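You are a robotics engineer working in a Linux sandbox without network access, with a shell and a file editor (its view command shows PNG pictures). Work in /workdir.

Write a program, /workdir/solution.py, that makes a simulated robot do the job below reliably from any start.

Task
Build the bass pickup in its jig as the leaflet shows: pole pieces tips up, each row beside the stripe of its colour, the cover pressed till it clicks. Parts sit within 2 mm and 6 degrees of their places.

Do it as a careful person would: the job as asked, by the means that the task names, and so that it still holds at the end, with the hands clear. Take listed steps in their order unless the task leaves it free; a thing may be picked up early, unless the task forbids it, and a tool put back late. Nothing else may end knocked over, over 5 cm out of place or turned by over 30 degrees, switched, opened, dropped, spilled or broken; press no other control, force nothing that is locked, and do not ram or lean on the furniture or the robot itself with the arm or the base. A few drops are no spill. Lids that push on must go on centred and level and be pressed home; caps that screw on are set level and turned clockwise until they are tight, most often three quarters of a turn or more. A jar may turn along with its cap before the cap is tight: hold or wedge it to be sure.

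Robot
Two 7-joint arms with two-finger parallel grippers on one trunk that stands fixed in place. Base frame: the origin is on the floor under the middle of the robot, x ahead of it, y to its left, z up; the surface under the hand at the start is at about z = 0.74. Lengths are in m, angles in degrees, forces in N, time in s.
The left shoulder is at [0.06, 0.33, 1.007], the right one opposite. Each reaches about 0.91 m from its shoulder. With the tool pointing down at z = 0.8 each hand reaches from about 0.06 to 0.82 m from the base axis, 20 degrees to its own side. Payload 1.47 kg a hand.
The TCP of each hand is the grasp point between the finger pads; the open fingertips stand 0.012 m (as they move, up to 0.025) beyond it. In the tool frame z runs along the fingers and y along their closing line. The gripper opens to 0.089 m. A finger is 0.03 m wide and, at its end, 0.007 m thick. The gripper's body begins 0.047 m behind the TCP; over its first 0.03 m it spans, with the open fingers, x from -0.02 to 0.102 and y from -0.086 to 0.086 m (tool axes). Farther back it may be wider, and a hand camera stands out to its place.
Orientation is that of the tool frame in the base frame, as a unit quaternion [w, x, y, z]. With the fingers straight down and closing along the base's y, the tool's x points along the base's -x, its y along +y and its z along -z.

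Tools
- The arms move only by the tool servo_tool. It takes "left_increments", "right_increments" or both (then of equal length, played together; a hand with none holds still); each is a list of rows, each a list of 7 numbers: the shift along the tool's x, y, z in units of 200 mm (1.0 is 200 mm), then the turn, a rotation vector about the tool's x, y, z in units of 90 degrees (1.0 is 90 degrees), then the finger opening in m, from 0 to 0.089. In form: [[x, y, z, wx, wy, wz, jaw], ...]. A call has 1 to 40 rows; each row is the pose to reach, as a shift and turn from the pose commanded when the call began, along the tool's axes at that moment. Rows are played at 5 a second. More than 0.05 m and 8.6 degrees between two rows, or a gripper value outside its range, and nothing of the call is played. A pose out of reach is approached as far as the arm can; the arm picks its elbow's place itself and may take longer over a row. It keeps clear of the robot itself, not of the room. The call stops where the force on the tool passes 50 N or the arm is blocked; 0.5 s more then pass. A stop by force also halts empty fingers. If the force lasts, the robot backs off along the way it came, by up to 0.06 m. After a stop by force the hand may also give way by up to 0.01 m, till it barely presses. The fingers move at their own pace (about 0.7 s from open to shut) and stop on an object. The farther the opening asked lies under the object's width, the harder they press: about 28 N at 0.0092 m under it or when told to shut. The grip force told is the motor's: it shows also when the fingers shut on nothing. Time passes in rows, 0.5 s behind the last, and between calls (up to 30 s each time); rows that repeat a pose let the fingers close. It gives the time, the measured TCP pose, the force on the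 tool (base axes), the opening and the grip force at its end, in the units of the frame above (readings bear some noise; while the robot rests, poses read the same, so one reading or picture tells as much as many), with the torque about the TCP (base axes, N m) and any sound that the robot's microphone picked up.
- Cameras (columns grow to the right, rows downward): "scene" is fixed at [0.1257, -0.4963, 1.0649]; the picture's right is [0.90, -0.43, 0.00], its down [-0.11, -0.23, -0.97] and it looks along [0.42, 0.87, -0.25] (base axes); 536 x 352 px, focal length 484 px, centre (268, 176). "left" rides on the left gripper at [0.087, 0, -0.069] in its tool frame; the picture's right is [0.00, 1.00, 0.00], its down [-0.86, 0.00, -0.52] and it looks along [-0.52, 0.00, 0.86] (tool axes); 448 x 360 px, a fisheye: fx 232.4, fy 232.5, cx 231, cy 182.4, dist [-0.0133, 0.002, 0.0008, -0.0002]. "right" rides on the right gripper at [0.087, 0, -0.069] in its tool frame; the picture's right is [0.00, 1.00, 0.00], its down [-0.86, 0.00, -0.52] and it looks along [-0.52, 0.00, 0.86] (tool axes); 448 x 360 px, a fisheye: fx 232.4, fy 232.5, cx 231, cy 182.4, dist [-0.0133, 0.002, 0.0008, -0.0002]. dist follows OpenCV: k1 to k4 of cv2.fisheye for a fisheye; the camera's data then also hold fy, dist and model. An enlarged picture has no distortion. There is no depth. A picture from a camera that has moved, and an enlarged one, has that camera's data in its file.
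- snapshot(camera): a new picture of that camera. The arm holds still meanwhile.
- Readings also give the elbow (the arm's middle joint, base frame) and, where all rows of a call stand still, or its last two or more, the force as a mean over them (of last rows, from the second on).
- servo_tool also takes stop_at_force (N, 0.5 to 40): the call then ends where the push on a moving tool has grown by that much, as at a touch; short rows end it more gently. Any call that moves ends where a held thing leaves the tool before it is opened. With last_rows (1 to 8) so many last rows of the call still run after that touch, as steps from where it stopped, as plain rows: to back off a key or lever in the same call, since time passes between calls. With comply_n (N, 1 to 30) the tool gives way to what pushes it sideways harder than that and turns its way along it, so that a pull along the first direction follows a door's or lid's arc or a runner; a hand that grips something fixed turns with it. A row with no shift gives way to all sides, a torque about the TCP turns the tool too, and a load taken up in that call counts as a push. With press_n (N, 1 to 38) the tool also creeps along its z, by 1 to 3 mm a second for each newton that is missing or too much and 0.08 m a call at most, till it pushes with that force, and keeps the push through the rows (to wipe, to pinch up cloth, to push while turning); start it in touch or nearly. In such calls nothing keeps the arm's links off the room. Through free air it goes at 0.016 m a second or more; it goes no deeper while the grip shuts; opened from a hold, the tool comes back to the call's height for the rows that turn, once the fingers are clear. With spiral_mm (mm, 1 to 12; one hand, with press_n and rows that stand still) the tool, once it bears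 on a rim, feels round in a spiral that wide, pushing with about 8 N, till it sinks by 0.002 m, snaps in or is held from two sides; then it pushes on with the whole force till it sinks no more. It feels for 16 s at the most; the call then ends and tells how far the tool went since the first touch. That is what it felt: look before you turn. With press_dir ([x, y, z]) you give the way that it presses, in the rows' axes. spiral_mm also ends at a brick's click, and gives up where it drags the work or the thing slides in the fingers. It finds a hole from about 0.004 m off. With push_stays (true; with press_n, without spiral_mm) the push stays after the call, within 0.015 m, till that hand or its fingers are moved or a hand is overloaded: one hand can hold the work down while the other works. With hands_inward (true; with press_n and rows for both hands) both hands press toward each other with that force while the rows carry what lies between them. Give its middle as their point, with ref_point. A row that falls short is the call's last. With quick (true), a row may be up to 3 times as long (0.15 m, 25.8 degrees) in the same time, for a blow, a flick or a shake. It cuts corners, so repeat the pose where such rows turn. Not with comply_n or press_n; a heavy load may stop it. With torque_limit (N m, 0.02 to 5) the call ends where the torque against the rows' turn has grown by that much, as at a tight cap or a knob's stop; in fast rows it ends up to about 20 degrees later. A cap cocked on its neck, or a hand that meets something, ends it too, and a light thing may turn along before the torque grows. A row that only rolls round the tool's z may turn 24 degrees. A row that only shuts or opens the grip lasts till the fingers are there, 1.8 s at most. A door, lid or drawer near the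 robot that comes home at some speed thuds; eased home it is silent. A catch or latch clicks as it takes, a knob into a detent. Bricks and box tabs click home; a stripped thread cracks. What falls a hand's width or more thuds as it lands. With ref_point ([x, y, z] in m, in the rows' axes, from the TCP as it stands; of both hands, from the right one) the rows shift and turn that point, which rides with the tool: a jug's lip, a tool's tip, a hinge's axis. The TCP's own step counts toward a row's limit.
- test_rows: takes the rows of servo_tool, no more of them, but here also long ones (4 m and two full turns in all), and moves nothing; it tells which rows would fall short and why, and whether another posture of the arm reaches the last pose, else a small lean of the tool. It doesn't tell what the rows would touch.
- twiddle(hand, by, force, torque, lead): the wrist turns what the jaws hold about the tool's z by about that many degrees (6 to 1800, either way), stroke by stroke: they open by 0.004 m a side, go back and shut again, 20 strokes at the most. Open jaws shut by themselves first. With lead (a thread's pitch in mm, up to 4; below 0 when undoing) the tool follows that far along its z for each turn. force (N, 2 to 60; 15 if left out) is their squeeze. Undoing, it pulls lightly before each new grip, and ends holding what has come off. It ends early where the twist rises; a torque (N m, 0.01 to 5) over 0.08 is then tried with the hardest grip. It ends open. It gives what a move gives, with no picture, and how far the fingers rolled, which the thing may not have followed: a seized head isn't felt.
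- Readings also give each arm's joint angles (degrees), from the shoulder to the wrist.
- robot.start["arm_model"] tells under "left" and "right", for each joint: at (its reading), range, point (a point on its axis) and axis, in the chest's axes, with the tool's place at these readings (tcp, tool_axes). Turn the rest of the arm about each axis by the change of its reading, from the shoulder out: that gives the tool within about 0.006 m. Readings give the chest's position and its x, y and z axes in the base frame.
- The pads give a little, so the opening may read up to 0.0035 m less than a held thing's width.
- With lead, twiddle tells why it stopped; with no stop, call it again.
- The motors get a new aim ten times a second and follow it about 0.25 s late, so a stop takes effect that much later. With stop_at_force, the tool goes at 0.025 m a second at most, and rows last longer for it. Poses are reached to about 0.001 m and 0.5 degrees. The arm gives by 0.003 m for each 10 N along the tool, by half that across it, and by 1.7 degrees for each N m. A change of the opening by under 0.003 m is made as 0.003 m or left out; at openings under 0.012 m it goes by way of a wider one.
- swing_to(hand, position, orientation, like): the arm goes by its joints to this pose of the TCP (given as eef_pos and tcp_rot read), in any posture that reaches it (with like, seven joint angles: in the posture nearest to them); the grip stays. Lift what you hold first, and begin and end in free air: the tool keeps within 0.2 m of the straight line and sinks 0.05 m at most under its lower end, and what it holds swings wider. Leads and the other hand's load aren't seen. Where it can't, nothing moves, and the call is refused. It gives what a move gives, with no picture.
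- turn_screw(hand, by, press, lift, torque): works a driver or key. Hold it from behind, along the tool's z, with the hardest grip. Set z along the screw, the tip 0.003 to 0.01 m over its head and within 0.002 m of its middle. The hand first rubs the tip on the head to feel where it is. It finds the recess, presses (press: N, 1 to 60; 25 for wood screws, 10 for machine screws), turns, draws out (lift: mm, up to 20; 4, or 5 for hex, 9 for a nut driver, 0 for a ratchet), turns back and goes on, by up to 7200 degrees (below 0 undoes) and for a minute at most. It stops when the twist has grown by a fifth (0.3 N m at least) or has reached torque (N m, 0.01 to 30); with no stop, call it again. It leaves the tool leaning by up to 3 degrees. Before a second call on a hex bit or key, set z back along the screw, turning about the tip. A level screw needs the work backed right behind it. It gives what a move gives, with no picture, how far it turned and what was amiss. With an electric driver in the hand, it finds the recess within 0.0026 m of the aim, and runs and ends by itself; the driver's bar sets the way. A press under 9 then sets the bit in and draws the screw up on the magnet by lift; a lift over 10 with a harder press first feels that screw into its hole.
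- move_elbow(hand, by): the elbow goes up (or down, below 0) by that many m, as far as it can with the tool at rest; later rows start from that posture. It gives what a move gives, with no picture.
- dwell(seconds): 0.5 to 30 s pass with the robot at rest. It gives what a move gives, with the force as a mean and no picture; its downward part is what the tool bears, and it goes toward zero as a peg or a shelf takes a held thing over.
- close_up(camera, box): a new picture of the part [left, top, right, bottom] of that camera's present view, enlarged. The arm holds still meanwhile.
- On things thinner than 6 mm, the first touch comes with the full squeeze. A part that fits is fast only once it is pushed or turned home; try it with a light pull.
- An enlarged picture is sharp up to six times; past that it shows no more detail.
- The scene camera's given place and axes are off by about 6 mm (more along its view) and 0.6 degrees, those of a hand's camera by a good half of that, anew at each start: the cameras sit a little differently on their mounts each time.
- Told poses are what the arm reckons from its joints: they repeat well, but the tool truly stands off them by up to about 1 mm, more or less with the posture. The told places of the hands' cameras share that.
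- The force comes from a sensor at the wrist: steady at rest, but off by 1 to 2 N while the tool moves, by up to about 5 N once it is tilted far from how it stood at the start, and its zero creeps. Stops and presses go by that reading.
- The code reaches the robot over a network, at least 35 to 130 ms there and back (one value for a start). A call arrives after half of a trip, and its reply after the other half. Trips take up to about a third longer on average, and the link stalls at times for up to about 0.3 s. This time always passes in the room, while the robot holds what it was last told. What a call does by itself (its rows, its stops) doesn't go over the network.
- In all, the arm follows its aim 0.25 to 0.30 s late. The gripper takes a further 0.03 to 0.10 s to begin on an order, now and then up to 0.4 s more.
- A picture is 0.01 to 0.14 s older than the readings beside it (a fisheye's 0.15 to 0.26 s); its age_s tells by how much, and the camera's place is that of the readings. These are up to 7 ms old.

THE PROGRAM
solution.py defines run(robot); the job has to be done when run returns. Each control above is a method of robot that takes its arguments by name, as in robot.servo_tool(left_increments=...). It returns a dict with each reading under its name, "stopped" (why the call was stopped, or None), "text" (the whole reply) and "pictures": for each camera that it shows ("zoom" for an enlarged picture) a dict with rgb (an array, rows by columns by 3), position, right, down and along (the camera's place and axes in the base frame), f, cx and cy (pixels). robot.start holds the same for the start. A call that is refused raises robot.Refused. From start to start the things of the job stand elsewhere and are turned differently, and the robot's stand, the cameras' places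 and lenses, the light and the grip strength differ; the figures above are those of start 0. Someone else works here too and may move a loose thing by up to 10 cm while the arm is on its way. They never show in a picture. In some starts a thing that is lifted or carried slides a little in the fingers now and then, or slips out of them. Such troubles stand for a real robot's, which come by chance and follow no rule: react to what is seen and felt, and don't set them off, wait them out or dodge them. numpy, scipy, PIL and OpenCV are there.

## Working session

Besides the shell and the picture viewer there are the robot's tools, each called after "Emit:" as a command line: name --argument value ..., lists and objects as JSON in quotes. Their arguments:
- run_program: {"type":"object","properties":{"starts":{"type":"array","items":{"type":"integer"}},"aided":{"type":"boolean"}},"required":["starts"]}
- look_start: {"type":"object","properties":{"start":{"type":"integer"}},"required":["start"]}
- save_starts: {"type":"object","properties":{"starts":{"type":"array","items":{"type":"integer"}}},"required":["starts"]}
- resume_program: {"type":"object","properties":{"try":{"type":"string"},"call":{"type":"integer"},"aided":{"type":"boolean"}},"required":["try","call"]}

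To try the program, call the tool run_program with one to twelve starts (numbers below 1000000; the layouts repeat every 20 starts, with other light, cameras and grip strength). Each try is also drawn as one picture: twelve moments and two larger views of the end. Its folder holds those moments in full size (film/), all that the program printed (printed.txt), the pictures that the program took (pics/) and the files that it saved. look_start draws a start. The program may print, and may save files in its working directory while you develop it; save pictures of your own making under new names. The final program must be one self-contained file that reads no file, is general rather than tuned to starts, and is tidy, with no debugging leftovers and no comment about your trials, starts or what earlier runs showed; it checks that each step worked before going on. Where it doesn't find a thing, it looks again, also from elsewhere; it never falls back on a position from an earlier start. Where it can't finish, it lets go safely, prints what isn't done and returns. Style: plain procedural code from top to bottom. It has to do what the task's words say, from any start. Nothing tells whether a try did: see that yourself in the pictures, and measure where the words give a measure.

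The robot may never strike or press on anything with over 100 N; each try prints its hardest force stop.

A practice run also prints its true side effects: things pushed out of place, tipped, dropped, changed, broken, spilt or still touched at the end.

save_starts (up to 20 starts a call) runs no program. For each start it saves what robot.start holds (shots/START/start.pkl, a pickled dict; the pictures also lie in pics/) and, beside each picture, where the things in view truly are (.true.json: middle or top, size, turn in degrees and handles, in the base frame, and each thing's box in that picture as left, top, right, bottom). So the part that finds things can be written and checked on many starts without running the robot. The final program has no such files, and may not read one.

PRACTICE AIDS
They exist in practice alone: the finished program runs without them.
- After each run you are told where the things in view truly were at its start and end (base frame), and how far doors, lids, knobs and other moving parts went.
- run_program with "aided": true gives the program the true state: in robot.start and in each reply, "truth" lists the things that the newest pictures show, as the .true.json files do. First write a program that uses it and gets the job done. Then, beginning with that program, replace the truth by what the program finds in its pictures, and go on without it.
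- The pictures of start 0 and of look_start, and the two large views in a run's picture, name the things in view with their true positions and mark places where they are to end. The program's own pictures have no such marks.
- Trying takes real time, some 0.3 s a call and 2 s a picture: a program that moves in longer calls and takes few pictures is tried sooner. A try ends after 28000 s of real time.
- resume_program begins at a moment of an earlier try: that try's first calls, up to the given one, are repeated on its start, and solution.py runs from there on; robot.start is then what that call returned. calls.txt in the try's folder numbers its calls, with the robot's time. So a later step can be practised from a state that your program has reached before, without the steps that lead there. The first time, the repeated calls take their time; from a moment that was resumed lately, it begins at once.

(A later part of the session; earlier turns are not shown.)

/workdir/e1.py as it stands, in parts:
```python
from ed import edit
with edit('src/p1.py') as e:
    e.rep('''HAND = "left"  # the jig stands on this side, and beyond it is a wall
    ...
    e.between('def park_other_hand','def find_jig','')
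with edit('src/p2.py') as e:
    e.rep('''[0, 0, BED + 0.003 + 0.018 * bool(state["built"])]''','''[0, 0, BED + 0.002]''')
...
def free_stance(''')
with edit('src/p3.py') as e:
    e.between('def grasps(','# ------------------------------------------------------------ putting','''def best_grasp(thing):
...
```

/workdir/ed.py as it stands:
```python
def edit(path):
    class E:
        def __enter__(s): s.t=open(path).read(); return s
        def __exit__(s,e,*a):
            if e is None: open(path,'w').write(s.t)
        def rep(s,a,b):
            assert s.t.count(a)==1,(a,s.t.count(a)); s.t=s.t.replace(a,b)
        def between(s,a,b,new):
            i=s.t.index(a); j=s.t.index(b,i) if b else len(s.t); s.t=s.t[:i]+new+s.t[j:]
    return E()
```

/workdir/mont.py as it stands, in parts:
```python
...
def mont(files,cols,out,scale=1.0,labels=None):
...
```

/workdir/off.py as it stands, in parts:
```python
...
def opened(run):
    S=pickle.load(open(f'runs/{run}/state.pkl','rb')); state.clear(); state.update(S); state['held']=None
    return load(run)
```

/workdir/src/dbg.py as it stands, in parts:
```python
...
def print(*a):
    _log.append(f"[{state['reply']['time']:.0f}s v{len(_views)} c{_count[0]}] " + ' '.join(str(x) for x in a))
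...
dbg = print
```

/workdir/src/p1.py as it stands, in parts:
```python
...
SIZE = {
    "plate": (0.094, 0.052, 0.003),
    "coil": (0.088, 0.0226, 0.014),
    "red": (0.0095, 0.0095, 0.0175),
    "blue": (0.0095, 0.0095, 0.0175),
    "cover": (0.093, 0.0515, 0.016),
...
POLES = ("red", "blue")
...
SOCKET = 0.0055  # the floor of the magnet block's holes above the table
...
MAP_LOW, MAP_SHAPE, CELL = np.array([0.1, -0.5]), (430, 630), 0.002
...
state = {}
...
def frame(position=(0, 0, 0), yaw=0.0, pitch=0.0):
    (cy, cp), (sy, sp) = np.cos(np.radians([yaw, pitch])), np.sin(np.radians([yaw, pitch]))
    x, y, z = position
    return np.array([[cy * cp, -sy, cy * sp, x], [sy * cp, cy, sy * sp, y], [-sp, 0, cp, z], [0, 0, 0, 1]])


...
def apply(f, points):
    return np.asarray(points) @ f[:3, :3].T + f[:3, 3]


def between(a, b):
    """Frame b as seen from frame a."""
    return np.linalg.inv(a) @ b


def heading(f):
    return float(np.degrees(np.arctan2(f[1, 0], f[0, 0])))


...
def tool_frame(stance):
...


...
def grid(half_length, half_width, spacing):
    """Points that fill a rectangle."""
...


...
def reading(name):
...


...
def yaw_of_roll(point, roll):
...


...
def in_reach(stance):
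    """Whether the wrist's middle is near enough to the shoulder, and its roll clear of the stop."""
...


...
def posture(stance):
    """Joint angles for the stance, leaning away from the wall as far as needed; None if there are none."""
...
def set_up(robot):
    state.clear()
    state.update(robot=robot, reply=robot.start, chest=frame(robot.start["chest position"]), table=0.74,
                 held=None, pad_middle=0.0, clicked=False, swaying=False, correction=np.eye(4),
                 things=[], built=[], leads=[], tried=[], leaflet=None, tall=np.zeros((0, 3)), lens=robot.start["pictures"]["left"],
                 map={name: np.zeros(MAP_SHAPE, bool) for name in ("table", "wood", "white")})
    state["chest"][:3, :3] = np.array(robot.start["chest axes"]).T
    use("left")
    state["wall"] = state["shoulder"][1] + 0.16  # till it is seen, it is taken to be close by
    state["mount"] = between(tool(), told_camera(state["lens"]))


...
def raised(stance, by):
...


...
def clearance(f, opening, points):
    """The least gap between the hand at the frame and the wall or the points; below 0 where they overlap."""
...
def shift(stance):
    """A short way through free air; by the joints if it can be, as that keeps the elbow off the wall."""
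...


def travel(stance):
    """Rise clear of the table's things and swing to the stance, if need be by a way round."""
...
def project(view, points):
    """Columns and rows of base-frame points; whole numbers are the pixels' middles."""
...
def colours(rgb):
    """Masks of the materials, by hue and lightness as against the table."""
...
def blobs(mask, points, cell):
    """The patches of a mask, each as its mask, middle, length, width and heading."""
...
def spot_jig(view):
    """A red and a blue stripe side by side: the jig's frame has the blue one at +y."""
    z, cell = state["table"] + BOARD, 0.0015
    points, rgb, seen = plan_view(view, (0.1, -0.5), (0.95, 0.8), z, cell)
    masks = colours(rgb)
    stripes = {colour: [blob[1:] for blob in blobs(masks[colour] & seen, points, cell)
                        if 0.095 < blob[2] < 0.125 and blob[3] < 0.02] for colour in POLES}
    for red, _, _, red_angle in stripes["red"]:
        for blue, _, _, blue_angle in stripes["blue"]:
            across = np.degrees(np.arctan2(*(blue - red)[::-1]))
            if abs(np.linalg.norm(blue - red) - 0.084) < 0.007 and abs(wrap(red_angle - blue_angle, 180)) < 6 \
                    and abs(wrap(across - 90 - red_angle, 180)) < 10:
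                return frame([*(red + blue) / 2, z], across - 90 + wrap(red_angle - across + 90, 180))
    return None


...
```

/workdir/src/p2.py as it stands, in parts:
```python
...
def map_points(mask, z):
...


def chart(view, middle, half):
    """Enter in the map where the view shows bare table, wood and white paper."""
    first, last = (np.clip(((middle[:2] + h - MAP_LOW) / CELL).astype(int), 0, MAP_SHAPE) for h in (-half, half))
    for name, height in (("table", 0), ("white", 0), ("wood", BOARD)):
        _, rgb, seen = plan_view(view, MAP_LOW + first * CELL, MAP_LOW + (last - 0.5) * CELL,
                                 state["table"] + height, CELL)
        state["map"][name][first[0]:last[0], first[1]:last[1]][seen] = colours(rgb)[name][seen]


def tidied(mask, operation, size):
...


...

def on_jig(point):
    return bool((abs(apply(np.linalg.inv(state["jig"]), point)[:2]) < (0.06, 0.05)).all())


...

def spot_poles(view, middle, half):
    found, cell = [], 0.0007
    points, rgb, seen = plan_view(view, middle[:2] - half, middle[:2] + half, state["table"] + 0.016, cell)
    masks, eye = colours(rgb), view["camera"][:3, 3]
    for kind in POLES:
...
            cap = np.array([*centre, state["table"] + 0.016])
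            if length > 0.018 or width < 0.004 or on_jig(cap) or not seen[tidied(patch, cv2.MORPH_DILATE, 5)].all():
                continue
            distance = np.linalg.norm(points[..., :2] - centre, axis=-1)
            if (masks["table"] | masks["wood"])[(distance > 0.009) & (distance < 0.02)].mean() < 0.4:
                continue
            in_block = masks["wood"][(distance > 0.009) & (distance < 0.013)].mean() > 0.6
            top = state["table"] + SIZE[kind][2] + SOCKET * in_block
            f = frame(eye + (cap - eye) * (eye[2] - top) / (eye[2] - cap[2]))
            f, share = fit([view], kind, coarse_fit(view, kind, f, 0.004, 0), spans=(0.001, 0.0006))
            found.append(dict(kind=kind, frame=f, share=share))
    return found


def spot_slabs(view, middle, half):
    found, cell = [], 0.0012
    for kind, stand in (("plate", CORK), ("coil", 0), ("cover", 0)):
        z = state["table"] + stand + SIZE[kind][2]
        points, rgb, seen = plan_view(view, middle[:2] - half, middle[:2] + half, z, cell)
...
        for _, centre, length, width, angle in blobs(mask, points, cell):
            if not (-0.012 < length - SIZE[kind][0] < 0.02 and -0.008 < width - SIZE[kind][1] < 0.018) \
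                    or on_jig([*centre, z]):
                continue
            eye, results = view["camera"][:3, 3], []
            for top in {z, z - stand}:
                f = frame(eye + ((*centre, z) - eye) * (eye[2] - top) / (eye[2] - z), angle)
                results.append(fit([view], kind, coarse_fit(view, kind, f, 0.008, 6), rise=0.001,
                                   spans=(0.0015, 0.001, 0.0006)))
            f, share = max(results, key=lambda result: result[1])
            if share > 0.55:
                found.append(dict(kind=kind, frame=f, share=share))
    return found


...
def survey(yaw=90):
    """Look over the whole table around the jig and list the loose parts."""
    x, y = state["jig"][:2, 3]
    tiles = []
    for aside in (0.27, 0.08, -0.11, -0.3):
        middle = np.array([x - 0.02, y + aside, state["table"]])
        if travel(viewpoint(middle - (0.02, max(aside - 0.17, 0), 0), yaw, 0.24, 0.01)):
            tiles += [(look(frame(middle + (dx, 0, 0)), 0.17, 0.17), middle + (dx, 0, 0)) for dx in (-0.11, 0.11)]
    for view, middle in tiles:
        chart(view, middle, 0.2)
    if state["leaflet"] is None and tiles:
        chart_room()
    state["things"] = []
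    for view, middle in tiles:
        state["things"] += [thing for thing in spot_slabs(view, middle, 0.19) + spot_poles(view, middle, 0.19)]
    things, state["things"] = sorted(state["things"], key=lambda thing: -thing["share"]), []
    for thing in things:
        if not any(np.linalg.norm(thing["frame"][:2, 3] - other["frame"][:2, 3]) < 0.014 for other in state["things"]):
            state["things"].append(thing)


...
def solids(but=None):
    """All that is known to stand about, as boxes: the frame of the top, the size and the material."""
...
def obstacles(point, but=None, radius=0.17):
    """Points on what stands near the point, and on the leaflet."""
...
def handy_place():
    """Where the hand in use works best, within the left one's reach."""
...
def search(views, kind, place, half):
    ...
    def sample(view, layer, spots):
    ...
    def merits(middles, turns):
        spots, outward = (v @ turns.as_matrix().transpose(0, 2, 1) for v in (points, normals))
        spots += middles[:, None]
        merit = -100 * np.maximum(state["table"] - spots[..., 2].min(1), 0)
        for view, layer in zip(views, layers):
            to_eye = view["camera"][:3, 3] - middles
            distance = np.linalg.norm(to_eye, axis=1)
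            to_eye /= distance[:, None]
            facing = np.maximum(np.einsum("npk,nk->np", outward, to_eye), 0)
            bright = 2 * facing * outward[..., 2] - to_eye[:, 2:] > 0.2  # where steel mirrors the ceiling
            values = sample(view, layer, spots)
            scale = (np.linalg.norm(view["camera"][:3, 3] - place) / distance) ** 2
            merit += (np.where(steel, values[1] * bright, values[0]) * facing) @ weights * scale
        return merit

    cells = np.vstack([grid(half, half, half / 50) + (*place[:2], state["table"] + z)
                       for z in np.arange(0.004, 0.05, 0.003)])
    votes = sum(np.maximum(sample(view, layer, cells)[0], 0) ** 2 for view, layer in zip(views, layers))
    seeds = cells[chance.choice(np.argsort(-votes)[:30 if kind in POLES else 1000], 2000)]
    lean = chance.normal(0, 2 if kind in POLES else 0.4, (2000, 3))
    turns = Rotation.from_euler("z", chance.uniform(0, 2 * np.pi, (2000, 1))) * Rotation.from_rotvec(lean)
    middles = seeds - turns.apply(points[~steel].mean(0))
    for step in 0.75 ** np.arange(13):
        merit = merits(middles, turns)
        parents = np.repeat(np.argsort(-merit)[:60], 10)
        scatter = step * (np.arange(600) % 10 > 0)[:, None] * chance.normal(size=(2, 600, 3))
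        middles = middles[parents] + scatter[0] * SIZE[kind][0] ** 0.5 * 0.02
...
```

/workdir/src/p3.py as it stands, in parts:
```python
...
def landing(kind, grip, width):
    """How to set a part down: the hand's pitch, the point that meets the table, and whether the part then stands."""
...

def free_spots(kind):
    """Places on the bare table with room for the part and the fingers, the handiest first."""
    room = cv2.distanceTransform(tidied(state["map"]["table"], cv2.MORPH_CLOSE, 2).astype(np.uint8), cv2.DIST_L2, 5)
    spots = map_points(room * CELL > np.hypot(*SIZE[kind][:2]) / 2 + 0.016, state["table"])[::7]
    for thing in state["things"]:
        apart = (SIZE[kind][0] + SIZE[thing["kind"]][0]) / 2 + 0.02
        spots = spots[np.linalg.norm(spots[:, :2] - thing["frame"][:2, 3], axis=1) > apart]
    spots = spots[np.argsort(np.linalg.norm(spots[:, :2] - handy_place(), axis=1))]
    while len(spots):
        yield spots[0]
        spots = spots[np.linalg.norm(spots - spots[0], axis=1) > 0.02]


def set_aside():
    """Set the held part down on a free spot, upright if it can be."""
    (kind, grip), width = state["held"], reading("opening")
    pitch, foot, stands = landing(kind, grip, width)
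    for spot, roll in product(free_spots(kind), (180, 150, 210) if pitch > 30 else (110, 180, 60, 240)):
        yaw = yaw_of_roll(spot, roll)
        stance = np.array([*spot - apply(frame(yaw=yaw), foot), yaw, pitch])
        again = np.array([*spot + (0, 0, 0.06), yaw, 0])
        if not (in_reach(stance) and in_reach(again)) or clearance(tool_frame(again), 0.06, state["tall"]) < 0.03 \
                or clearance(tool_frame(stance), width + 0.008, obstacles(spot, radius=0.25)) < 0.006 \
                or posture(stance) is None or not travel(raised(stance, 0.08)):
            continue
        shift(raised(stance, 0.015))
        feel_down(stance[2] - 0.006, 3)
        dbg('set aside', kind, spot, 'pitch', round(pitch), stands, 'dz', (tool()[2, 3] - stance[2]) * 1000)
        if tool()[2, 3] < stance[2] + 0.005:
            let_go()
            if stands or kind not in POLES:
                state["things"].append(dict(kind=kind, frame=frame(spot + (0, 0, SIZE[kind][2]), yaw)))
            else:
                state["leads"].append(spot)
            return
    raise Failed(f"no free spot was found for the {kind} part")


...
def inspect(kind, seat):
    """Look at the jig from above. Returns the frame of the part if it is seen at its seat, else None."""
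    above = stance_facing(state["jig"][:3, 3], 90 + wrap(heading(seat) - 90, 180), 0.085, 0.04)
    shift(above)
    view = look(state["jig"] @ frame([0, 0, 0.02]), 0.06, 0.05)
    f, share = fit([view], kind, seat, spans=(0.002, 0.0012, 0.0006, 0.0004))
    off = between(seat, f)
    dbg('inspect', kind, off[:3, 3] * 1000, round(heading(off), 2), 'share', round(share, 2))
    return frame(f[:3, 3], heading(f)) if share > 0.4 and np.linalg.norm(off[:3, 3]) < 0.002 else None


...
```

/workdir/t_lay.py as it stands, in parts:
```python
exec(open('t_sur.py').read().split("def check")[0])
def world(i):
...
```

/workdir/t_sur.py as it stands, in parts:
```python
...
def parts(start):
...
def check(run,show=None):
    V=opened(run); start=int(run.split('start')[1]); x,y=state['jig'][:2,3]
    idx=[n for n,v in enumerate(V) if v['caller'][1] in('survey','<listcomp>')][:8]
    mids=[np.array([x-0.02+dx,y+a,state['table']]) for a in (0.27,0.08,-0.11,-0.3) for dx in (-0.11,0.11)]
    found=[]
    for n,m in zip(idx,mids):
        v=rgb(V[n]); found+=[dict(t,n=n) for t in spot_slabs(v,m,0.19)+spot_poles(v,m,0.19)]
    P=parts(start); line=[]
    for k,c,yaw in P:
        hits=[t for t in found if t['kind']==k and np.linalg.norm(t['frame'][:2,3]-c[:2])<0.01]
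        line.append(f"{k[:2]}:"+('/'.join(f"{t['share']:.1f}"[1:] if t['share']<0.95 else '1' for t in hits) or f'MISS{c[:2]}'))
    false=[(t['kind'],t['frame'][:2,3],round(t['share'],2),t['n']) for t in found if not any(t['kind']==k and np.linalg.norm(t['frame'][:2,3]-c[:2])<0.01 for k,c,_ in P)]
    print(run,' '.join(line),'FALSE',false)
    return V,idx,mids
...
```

View /workdir/tmp/m.png

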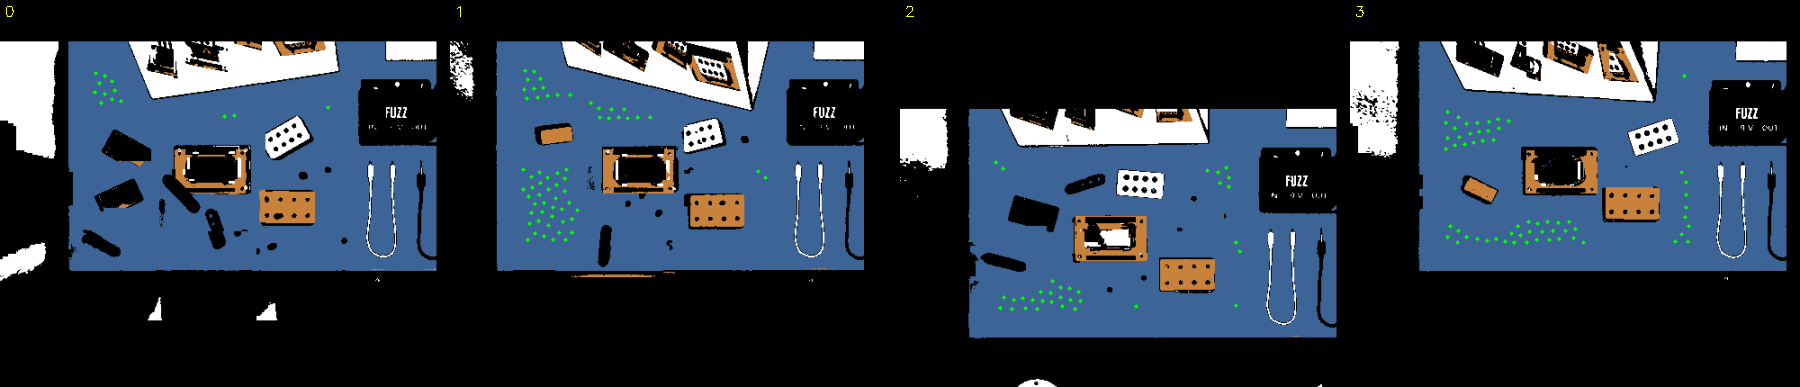

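```bash
cd /workdir && python - <<'E'
from ed import edit
with edit('src/p1.py') as e:
    e.rep('for name in ("table", "wood", "white")})','for name in ("table", "wood", "white", "beyond")})')
with edit('src/p2.py') as e:
    e.rep('''def chart(view, middle, half):
    """Enter in the map where the view shows bare table, wood and white paper."""
''','''def map_cells(points):
    cells = np.clip(np.rint((np.asarray(points)[..., :2] - MAP_LOW) / CELL), 0, np.array(MAP_SHAPE) - 1).astype(int)
    return cells[..., 0], cells[..., 1]


def chart(view, middle, half):
    """Enter in the map where the view shows wood and white paper, and where bare table has ever been seen."""
''')
    e.rep('''        state["map"][name][first[0]:last[0], first[1]:last[1]][seen] = colours(rgb)[name][seen]
''','''        patch = state["map"][name][first[0]:last[0], first[1]:last[1]]
        patch[seen] = colours(rgb)[name][seen] | (patch[seen] & (name == "table"))
''')
    e.between('def on_jig(','def spot_poles(','''def on_jig(points, margin=0.0):
    return (abs(apply(np.linalg.inv(state["jig"]), points)[..., :2]) < np.add((0.06, 0.05), margin)).all(-1)


def in_bounds(points):
    """Which points are over the working area: not behind the leaflet, nor over a large thing or off the table."""
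    before = apply(np.linalg.inv(state["leaflet"][0]), points)[..., 2] > 0 if state["leaflet"] else True
    return before & (~state["map"]["beyond"][map_cells(points)] | on_jig(points, 0.04))


def on_level(view, points, z):
    """Where the sight lines through the points meet the level z."""
    eye = view["camera"][:3, 3]
    return eye + (points - eye) * (eye[2] - z) / (eye[2] - np.asarray(points)[..., 2:])


''')
    e.rep('''    masks, eye = colours(rgb), view["camera"][:3, 3]
    for kind in POLES:
        for patch, centre, length, width, _ in blobs(masks[kind] & seen & in_bounds(points), points, cell):''','''    masks = colours(rgb)
    for kind in POLES:
        for patch, centre, length, width, _ in blobs(masks[kind] & seen & in_bounds(points), points, cell):''')
    e.rep('''            top = state["table"] + SIZE[kind][2] + SOCKET * in_block
            f = frame(eye + (cap - eye) * (eye[2] - top) / (eye[2] - cap[2]))
''','''            f = frame(on_level(view, cap, state["table"] + SIZE[kind][2] + SOCKET * in_block))
''')
    e.rep('''        mask = tidied(colours(rgb)[kind] & seen & in_bounds(points), cv2.MORPH_OPEN, 3)
''','''        seen &= in_bounds(on_level(view, points, state["table"]))
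        mask = tidied(colours(rgb)[kind] & seen, cv2.MORPH_OPEN, 3)
''')
    e.rep('-0.012 < length - SIZE','-0.02 < length - SIZE')
    e.rep('''            eye, results = view["camera"][:3, 3], []
''','''            results = []
''')
    e.rep('f = frame(eye + ((*centre, z) - eye) * (eye[2] - top) / (eye[2] - z), angle)','f = frame(on_level(view, (*centre, z), top), angle)')
    e.rep('''    state["things"] = []
    for view, middle in tiles:''','''    state["map"]["beyond"] = tidied(~tidied(state["map"]["table"], cv2.MORPH_OPEN, 3), cv2.MORPH_OPEN, 45)
    state["things"] = []
    for view, middle in tiles:''')
    e.rep('''        merit = -100 * np.maximum(state["table"] - spots[..., 2].min(1), 0)
''','''        foot = spots[..., 2].min(1) - state["table"]
        merit = -100 * abs(foot - foot.clip(0, 0.04)) - ~in_bounds(middles)
''')
    e.rep('''    votes = sum(np.maximum(sample(view, layer, cells)[0], 0) ** 2 for view, layer in zip(views, layers))
''','''    votes = in_bounds(cells) * sum(sample(view, layer, cells)[0].clip(0) ** 2 for view, layer in zip(views, layers))
''')
with edit('src/p3.py') as e:
    e.between('def free_spots(','        shift(raised(stance, 0.015))','''def free_spots(kind, rolls):
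    """Places and yaws on the bare table with room for the part, the handiest first."""
    bare = tidied(state["map"]["table"], cv2.MORPH_CLOSE, 3) & ~tidied(state["map"]["wood"], cv2.MORPH_OPEN, 3)
    for f, (length, width, _), _ in solids():
        bare[map_cells(apply(f, grid(length / 2, width / 2, CELL)))] = False
    room = cv2.distanceTransform(bare.astype(np.uint8), cv2.DIST_L2, 5) * CELL
    spots = map_points(room > 0.02, state["table"])
    spots = spots[(np.rint(spots[:, :2] / CELL) % 8 == 0).all(1)]
    outline = grid(*np.array(SIZE[kind][:2]) / 2, 0.01)
    for least, spot, roll in product((0.028, 0.012), sorted(spots, key=lambda p: np.hypot(*p[:2] - handy_place())), rolls):
        yaw = yaw_of_roll(spot, roll)
        if room[map_cells(apply(frame(spot, yaw), outline))].min() > least:
            yield spot, yaw


def set_aside():
    """Set the held part down on a free spot, upright if it can be."""
    (kind, grip), width = state["held"], reading("opening")
    pitch, foot, stands = landing(kind, grip, width)
    for spot, yaw in free_spots(kind, (180, 150, 210) if pitch > 30 else (110, 180, 60, 240)):
        stance = np.array([*spot - apply(frame(yaw=yaw), foot), yaw, pitch])
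        again = np.array([*spot + (0, 0, 0.06), yaw, 0])
        if not (in_reach(stance) and in_reach(again)) or clearance(tool_frame(again), 0.06, state["tall"]) < 0.03 \\
                or clearance(tool_frame(stance), width + 0.008, obstacles(spot, radius=0.25)) < 0.006 \\
                or posture(stance) is None or not travel(raised(stance, 0.08)):
            continue
''')
    e.rep('''    dbg('inspect', kind, off[:3, 3] * 1000, round(heading(off), 2), 'share', round(share, 2))
    return frame(f[:3, 3], heading(f)) if share > 0.4 and np.linalg.norm(off[:3, 3]) < 0.002 else None
''','''    u, v = project(view, apply(f, grid(0.35 * SIZE[kind][0], 0.35 * SIZE[kind][1], 0.001))).astype(int).T
    coloured = colours(view["rgb"][v.clip(0, len(view["rgb"]) - 1), u.clip(0, view["rgb"].shape[1] - 1)])[kind].mean()
    dbg('inspect', kind, off[:3, 3] * 1000, round(heading(off), 2), 'coloured', round(coloured, 2), 'share', round(share, 2))
    return frame(f[:3, 3], heading(f)) if share > 0.4 and coloured > 0.4 and np.hypot(*off[:2, 3]) < 0.002 else None
''')
with edit('t_sur.py') as e:
    e.rep("    found=[]\n","    found=[]; state['map']={k:np.zeros(MAP_SHAPE,bool) for k in ('table','wood','white','beyond')}\n    for n,m in zip(idx,mids): chart(rgb(V[n]),m,0.2)\n    state['map']['beyond']=tidied(~tidied(state['map']['table'], cv2.MORPH_OPEN, 3), cv2.MORPH_OPEN, 45)\n")
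E
python - <<'E'
exec(open('/workdir/t_sur.py').read().split("if __name__")[0])
ims=[]
for r in ('028_start3','028_start6','025_start19','025_start1','025_start5','025_start16','023_start4','020_start0'):
    check(r); state['things']=[dict(kind=k,frame=frame(c+(0,0,SIZE[k][2]/2),y)) for k,c,y in parts(int(r.split('start')[1]))]; state['built']=[]
    m=state['map']; im=np.zeros((*MAP_SHAPE,3),np.uint8); im[m['table']]=(150,100,60); im[m['wood']]=(60,130,200); im[m['white']]=(255,255,255)
    ok=in_bounds(map_points(np.ones(MAP_SHAPE,bool),0.74)).reshape(MAP_SHAPE); im[~ok]=im[~ok]//2+np.uint8((0,0,100))
    S=list(free_spots('cover',(110,180,60,240)))
    for s,y in S: cv2.circle(im,tuple(int(x) for x in ((s[:2]-MAP_LOW)/CELL)[::-1]),1,(0,255,0),-1)
    ims.append(im[::-1,::-1][:,60:600])
mont(ims,4,'tmp/m.png',0.85)
# colour shares at the inspections
for r in ('025_start19','025_start1','025_start16'):
    V=opened(r); B=state['built']; out=[]
    for v in V:
        if v['caller'][1]=='inspect' and len(v['built'])<len(B):
            b=B[len(v['built'])]; k=b['kind']; view=rgb(v)
            u,w=project(view,apply(b['frame'],grid(0.35*SIZE[k][0],0.35*SIZE[k][1],0.001))).astype(int).T
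            out.append(f"{k[:2]}{colours(view['rgb'][w,u])[k].mean():.2f}")
    print(r,*out)
E
```

```text
028_start3 pl:1/1/1 co:1/.9 co:.8/.9 re:.7/.6 bl:1/.6 bl:1/.8/1/.8 re:.7/.6 bl:1/.8 re:.7/.6 re:1/1/.7/1 bl:.8/.6 co:.9/.9 FALSE []
028_start6 pl:1/1 co:.7/.8 co:1/1/.8/.7 re:1/.7 bl:.7/.6/.9/.7 bl:1/.7 re:.8/.7 bl:1/.6/.6 re:1/1/.6/.8 re:1/1 bl:.7/.6 co:.9/.9 FALSE []
025_start19 pl:1/1 co:.9/.8 co:1/1 re:1 bl:1/1/.5/.7 bl:.7/.6 re:.8/.8/.7 bl:1/.6 re:.8/.6 re:.8/.7 bl:.7/.6 co:.9/.9 FALSE []
025_start1 pl:1/1/1/1 co:1/.9 co:1/.8 re:.7/.7 bl:1/1/.5/.6 bl:.0 re:1/1/.6/.7 bl:.6/.7/1/.8 re:1/.6 re:1/.8/.6 bl:.9/1/.6/.7 co:.9/.9 FALSE []
025_start5 pl:1/1/1/1 co:.8/.8 co:.8/1 bl:.6/.6 bl:.6/.5 re:.9/1/1/1 re:1/1/.7/.8 bl:1/1 co:.9/.9 FALSE [('red', array([0.54 , 0.108]), 1.0, 9), ('blue', array([0.681, 0.066]), 0.73, 10), ('red', array([0.54 , 0.108]), 0.72, 11), ('red', array([ 0.635, -0.007]), 1.0, 11), ('blue', array([0.681, 0.066]), 0.75, 11), ('red', array([0.541, 0.109]), 0.72, 12), ('red', array([ 0.635, -0.007]), 1.0, 12), ('blue', array([0.683, 0.067]), 0.62, 12), ('red', array([ 0.636, -0.006]), 0.67, 13), ('red', array([ 0.635, -0.007]), 0.73, 14)]
025_start16 pl:1/1/1/1 co:.9/.9 co:.8/1 re:1/.7/.7 bl:.7/.6 bl:.7/.6 re:1/1/1/1 bl:.7/.5 re:1/.7 re:.7/.7 bl:.6/.9/1/.7 co:1/.8 FALSE []
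023_start4 pl:1/1 co:1/.8 co:.9 re:.7/.8/1 bl:1/.6/1 bl:1/.6/.7 re:1/1/.8/1 bl:1 re:1/1 re:.7/.6 bl:1/1/.6/.8 co:.9/.9 FALSE []Traceback (most recent call last):
  File "<stdin>", line 7, in <module>
  File "<string>", line 1254, in free_spots
  File "<string>", line 1254, in <lambda>
  File "<string>", line 947, in handy_place
KeyError: 'hand'
```

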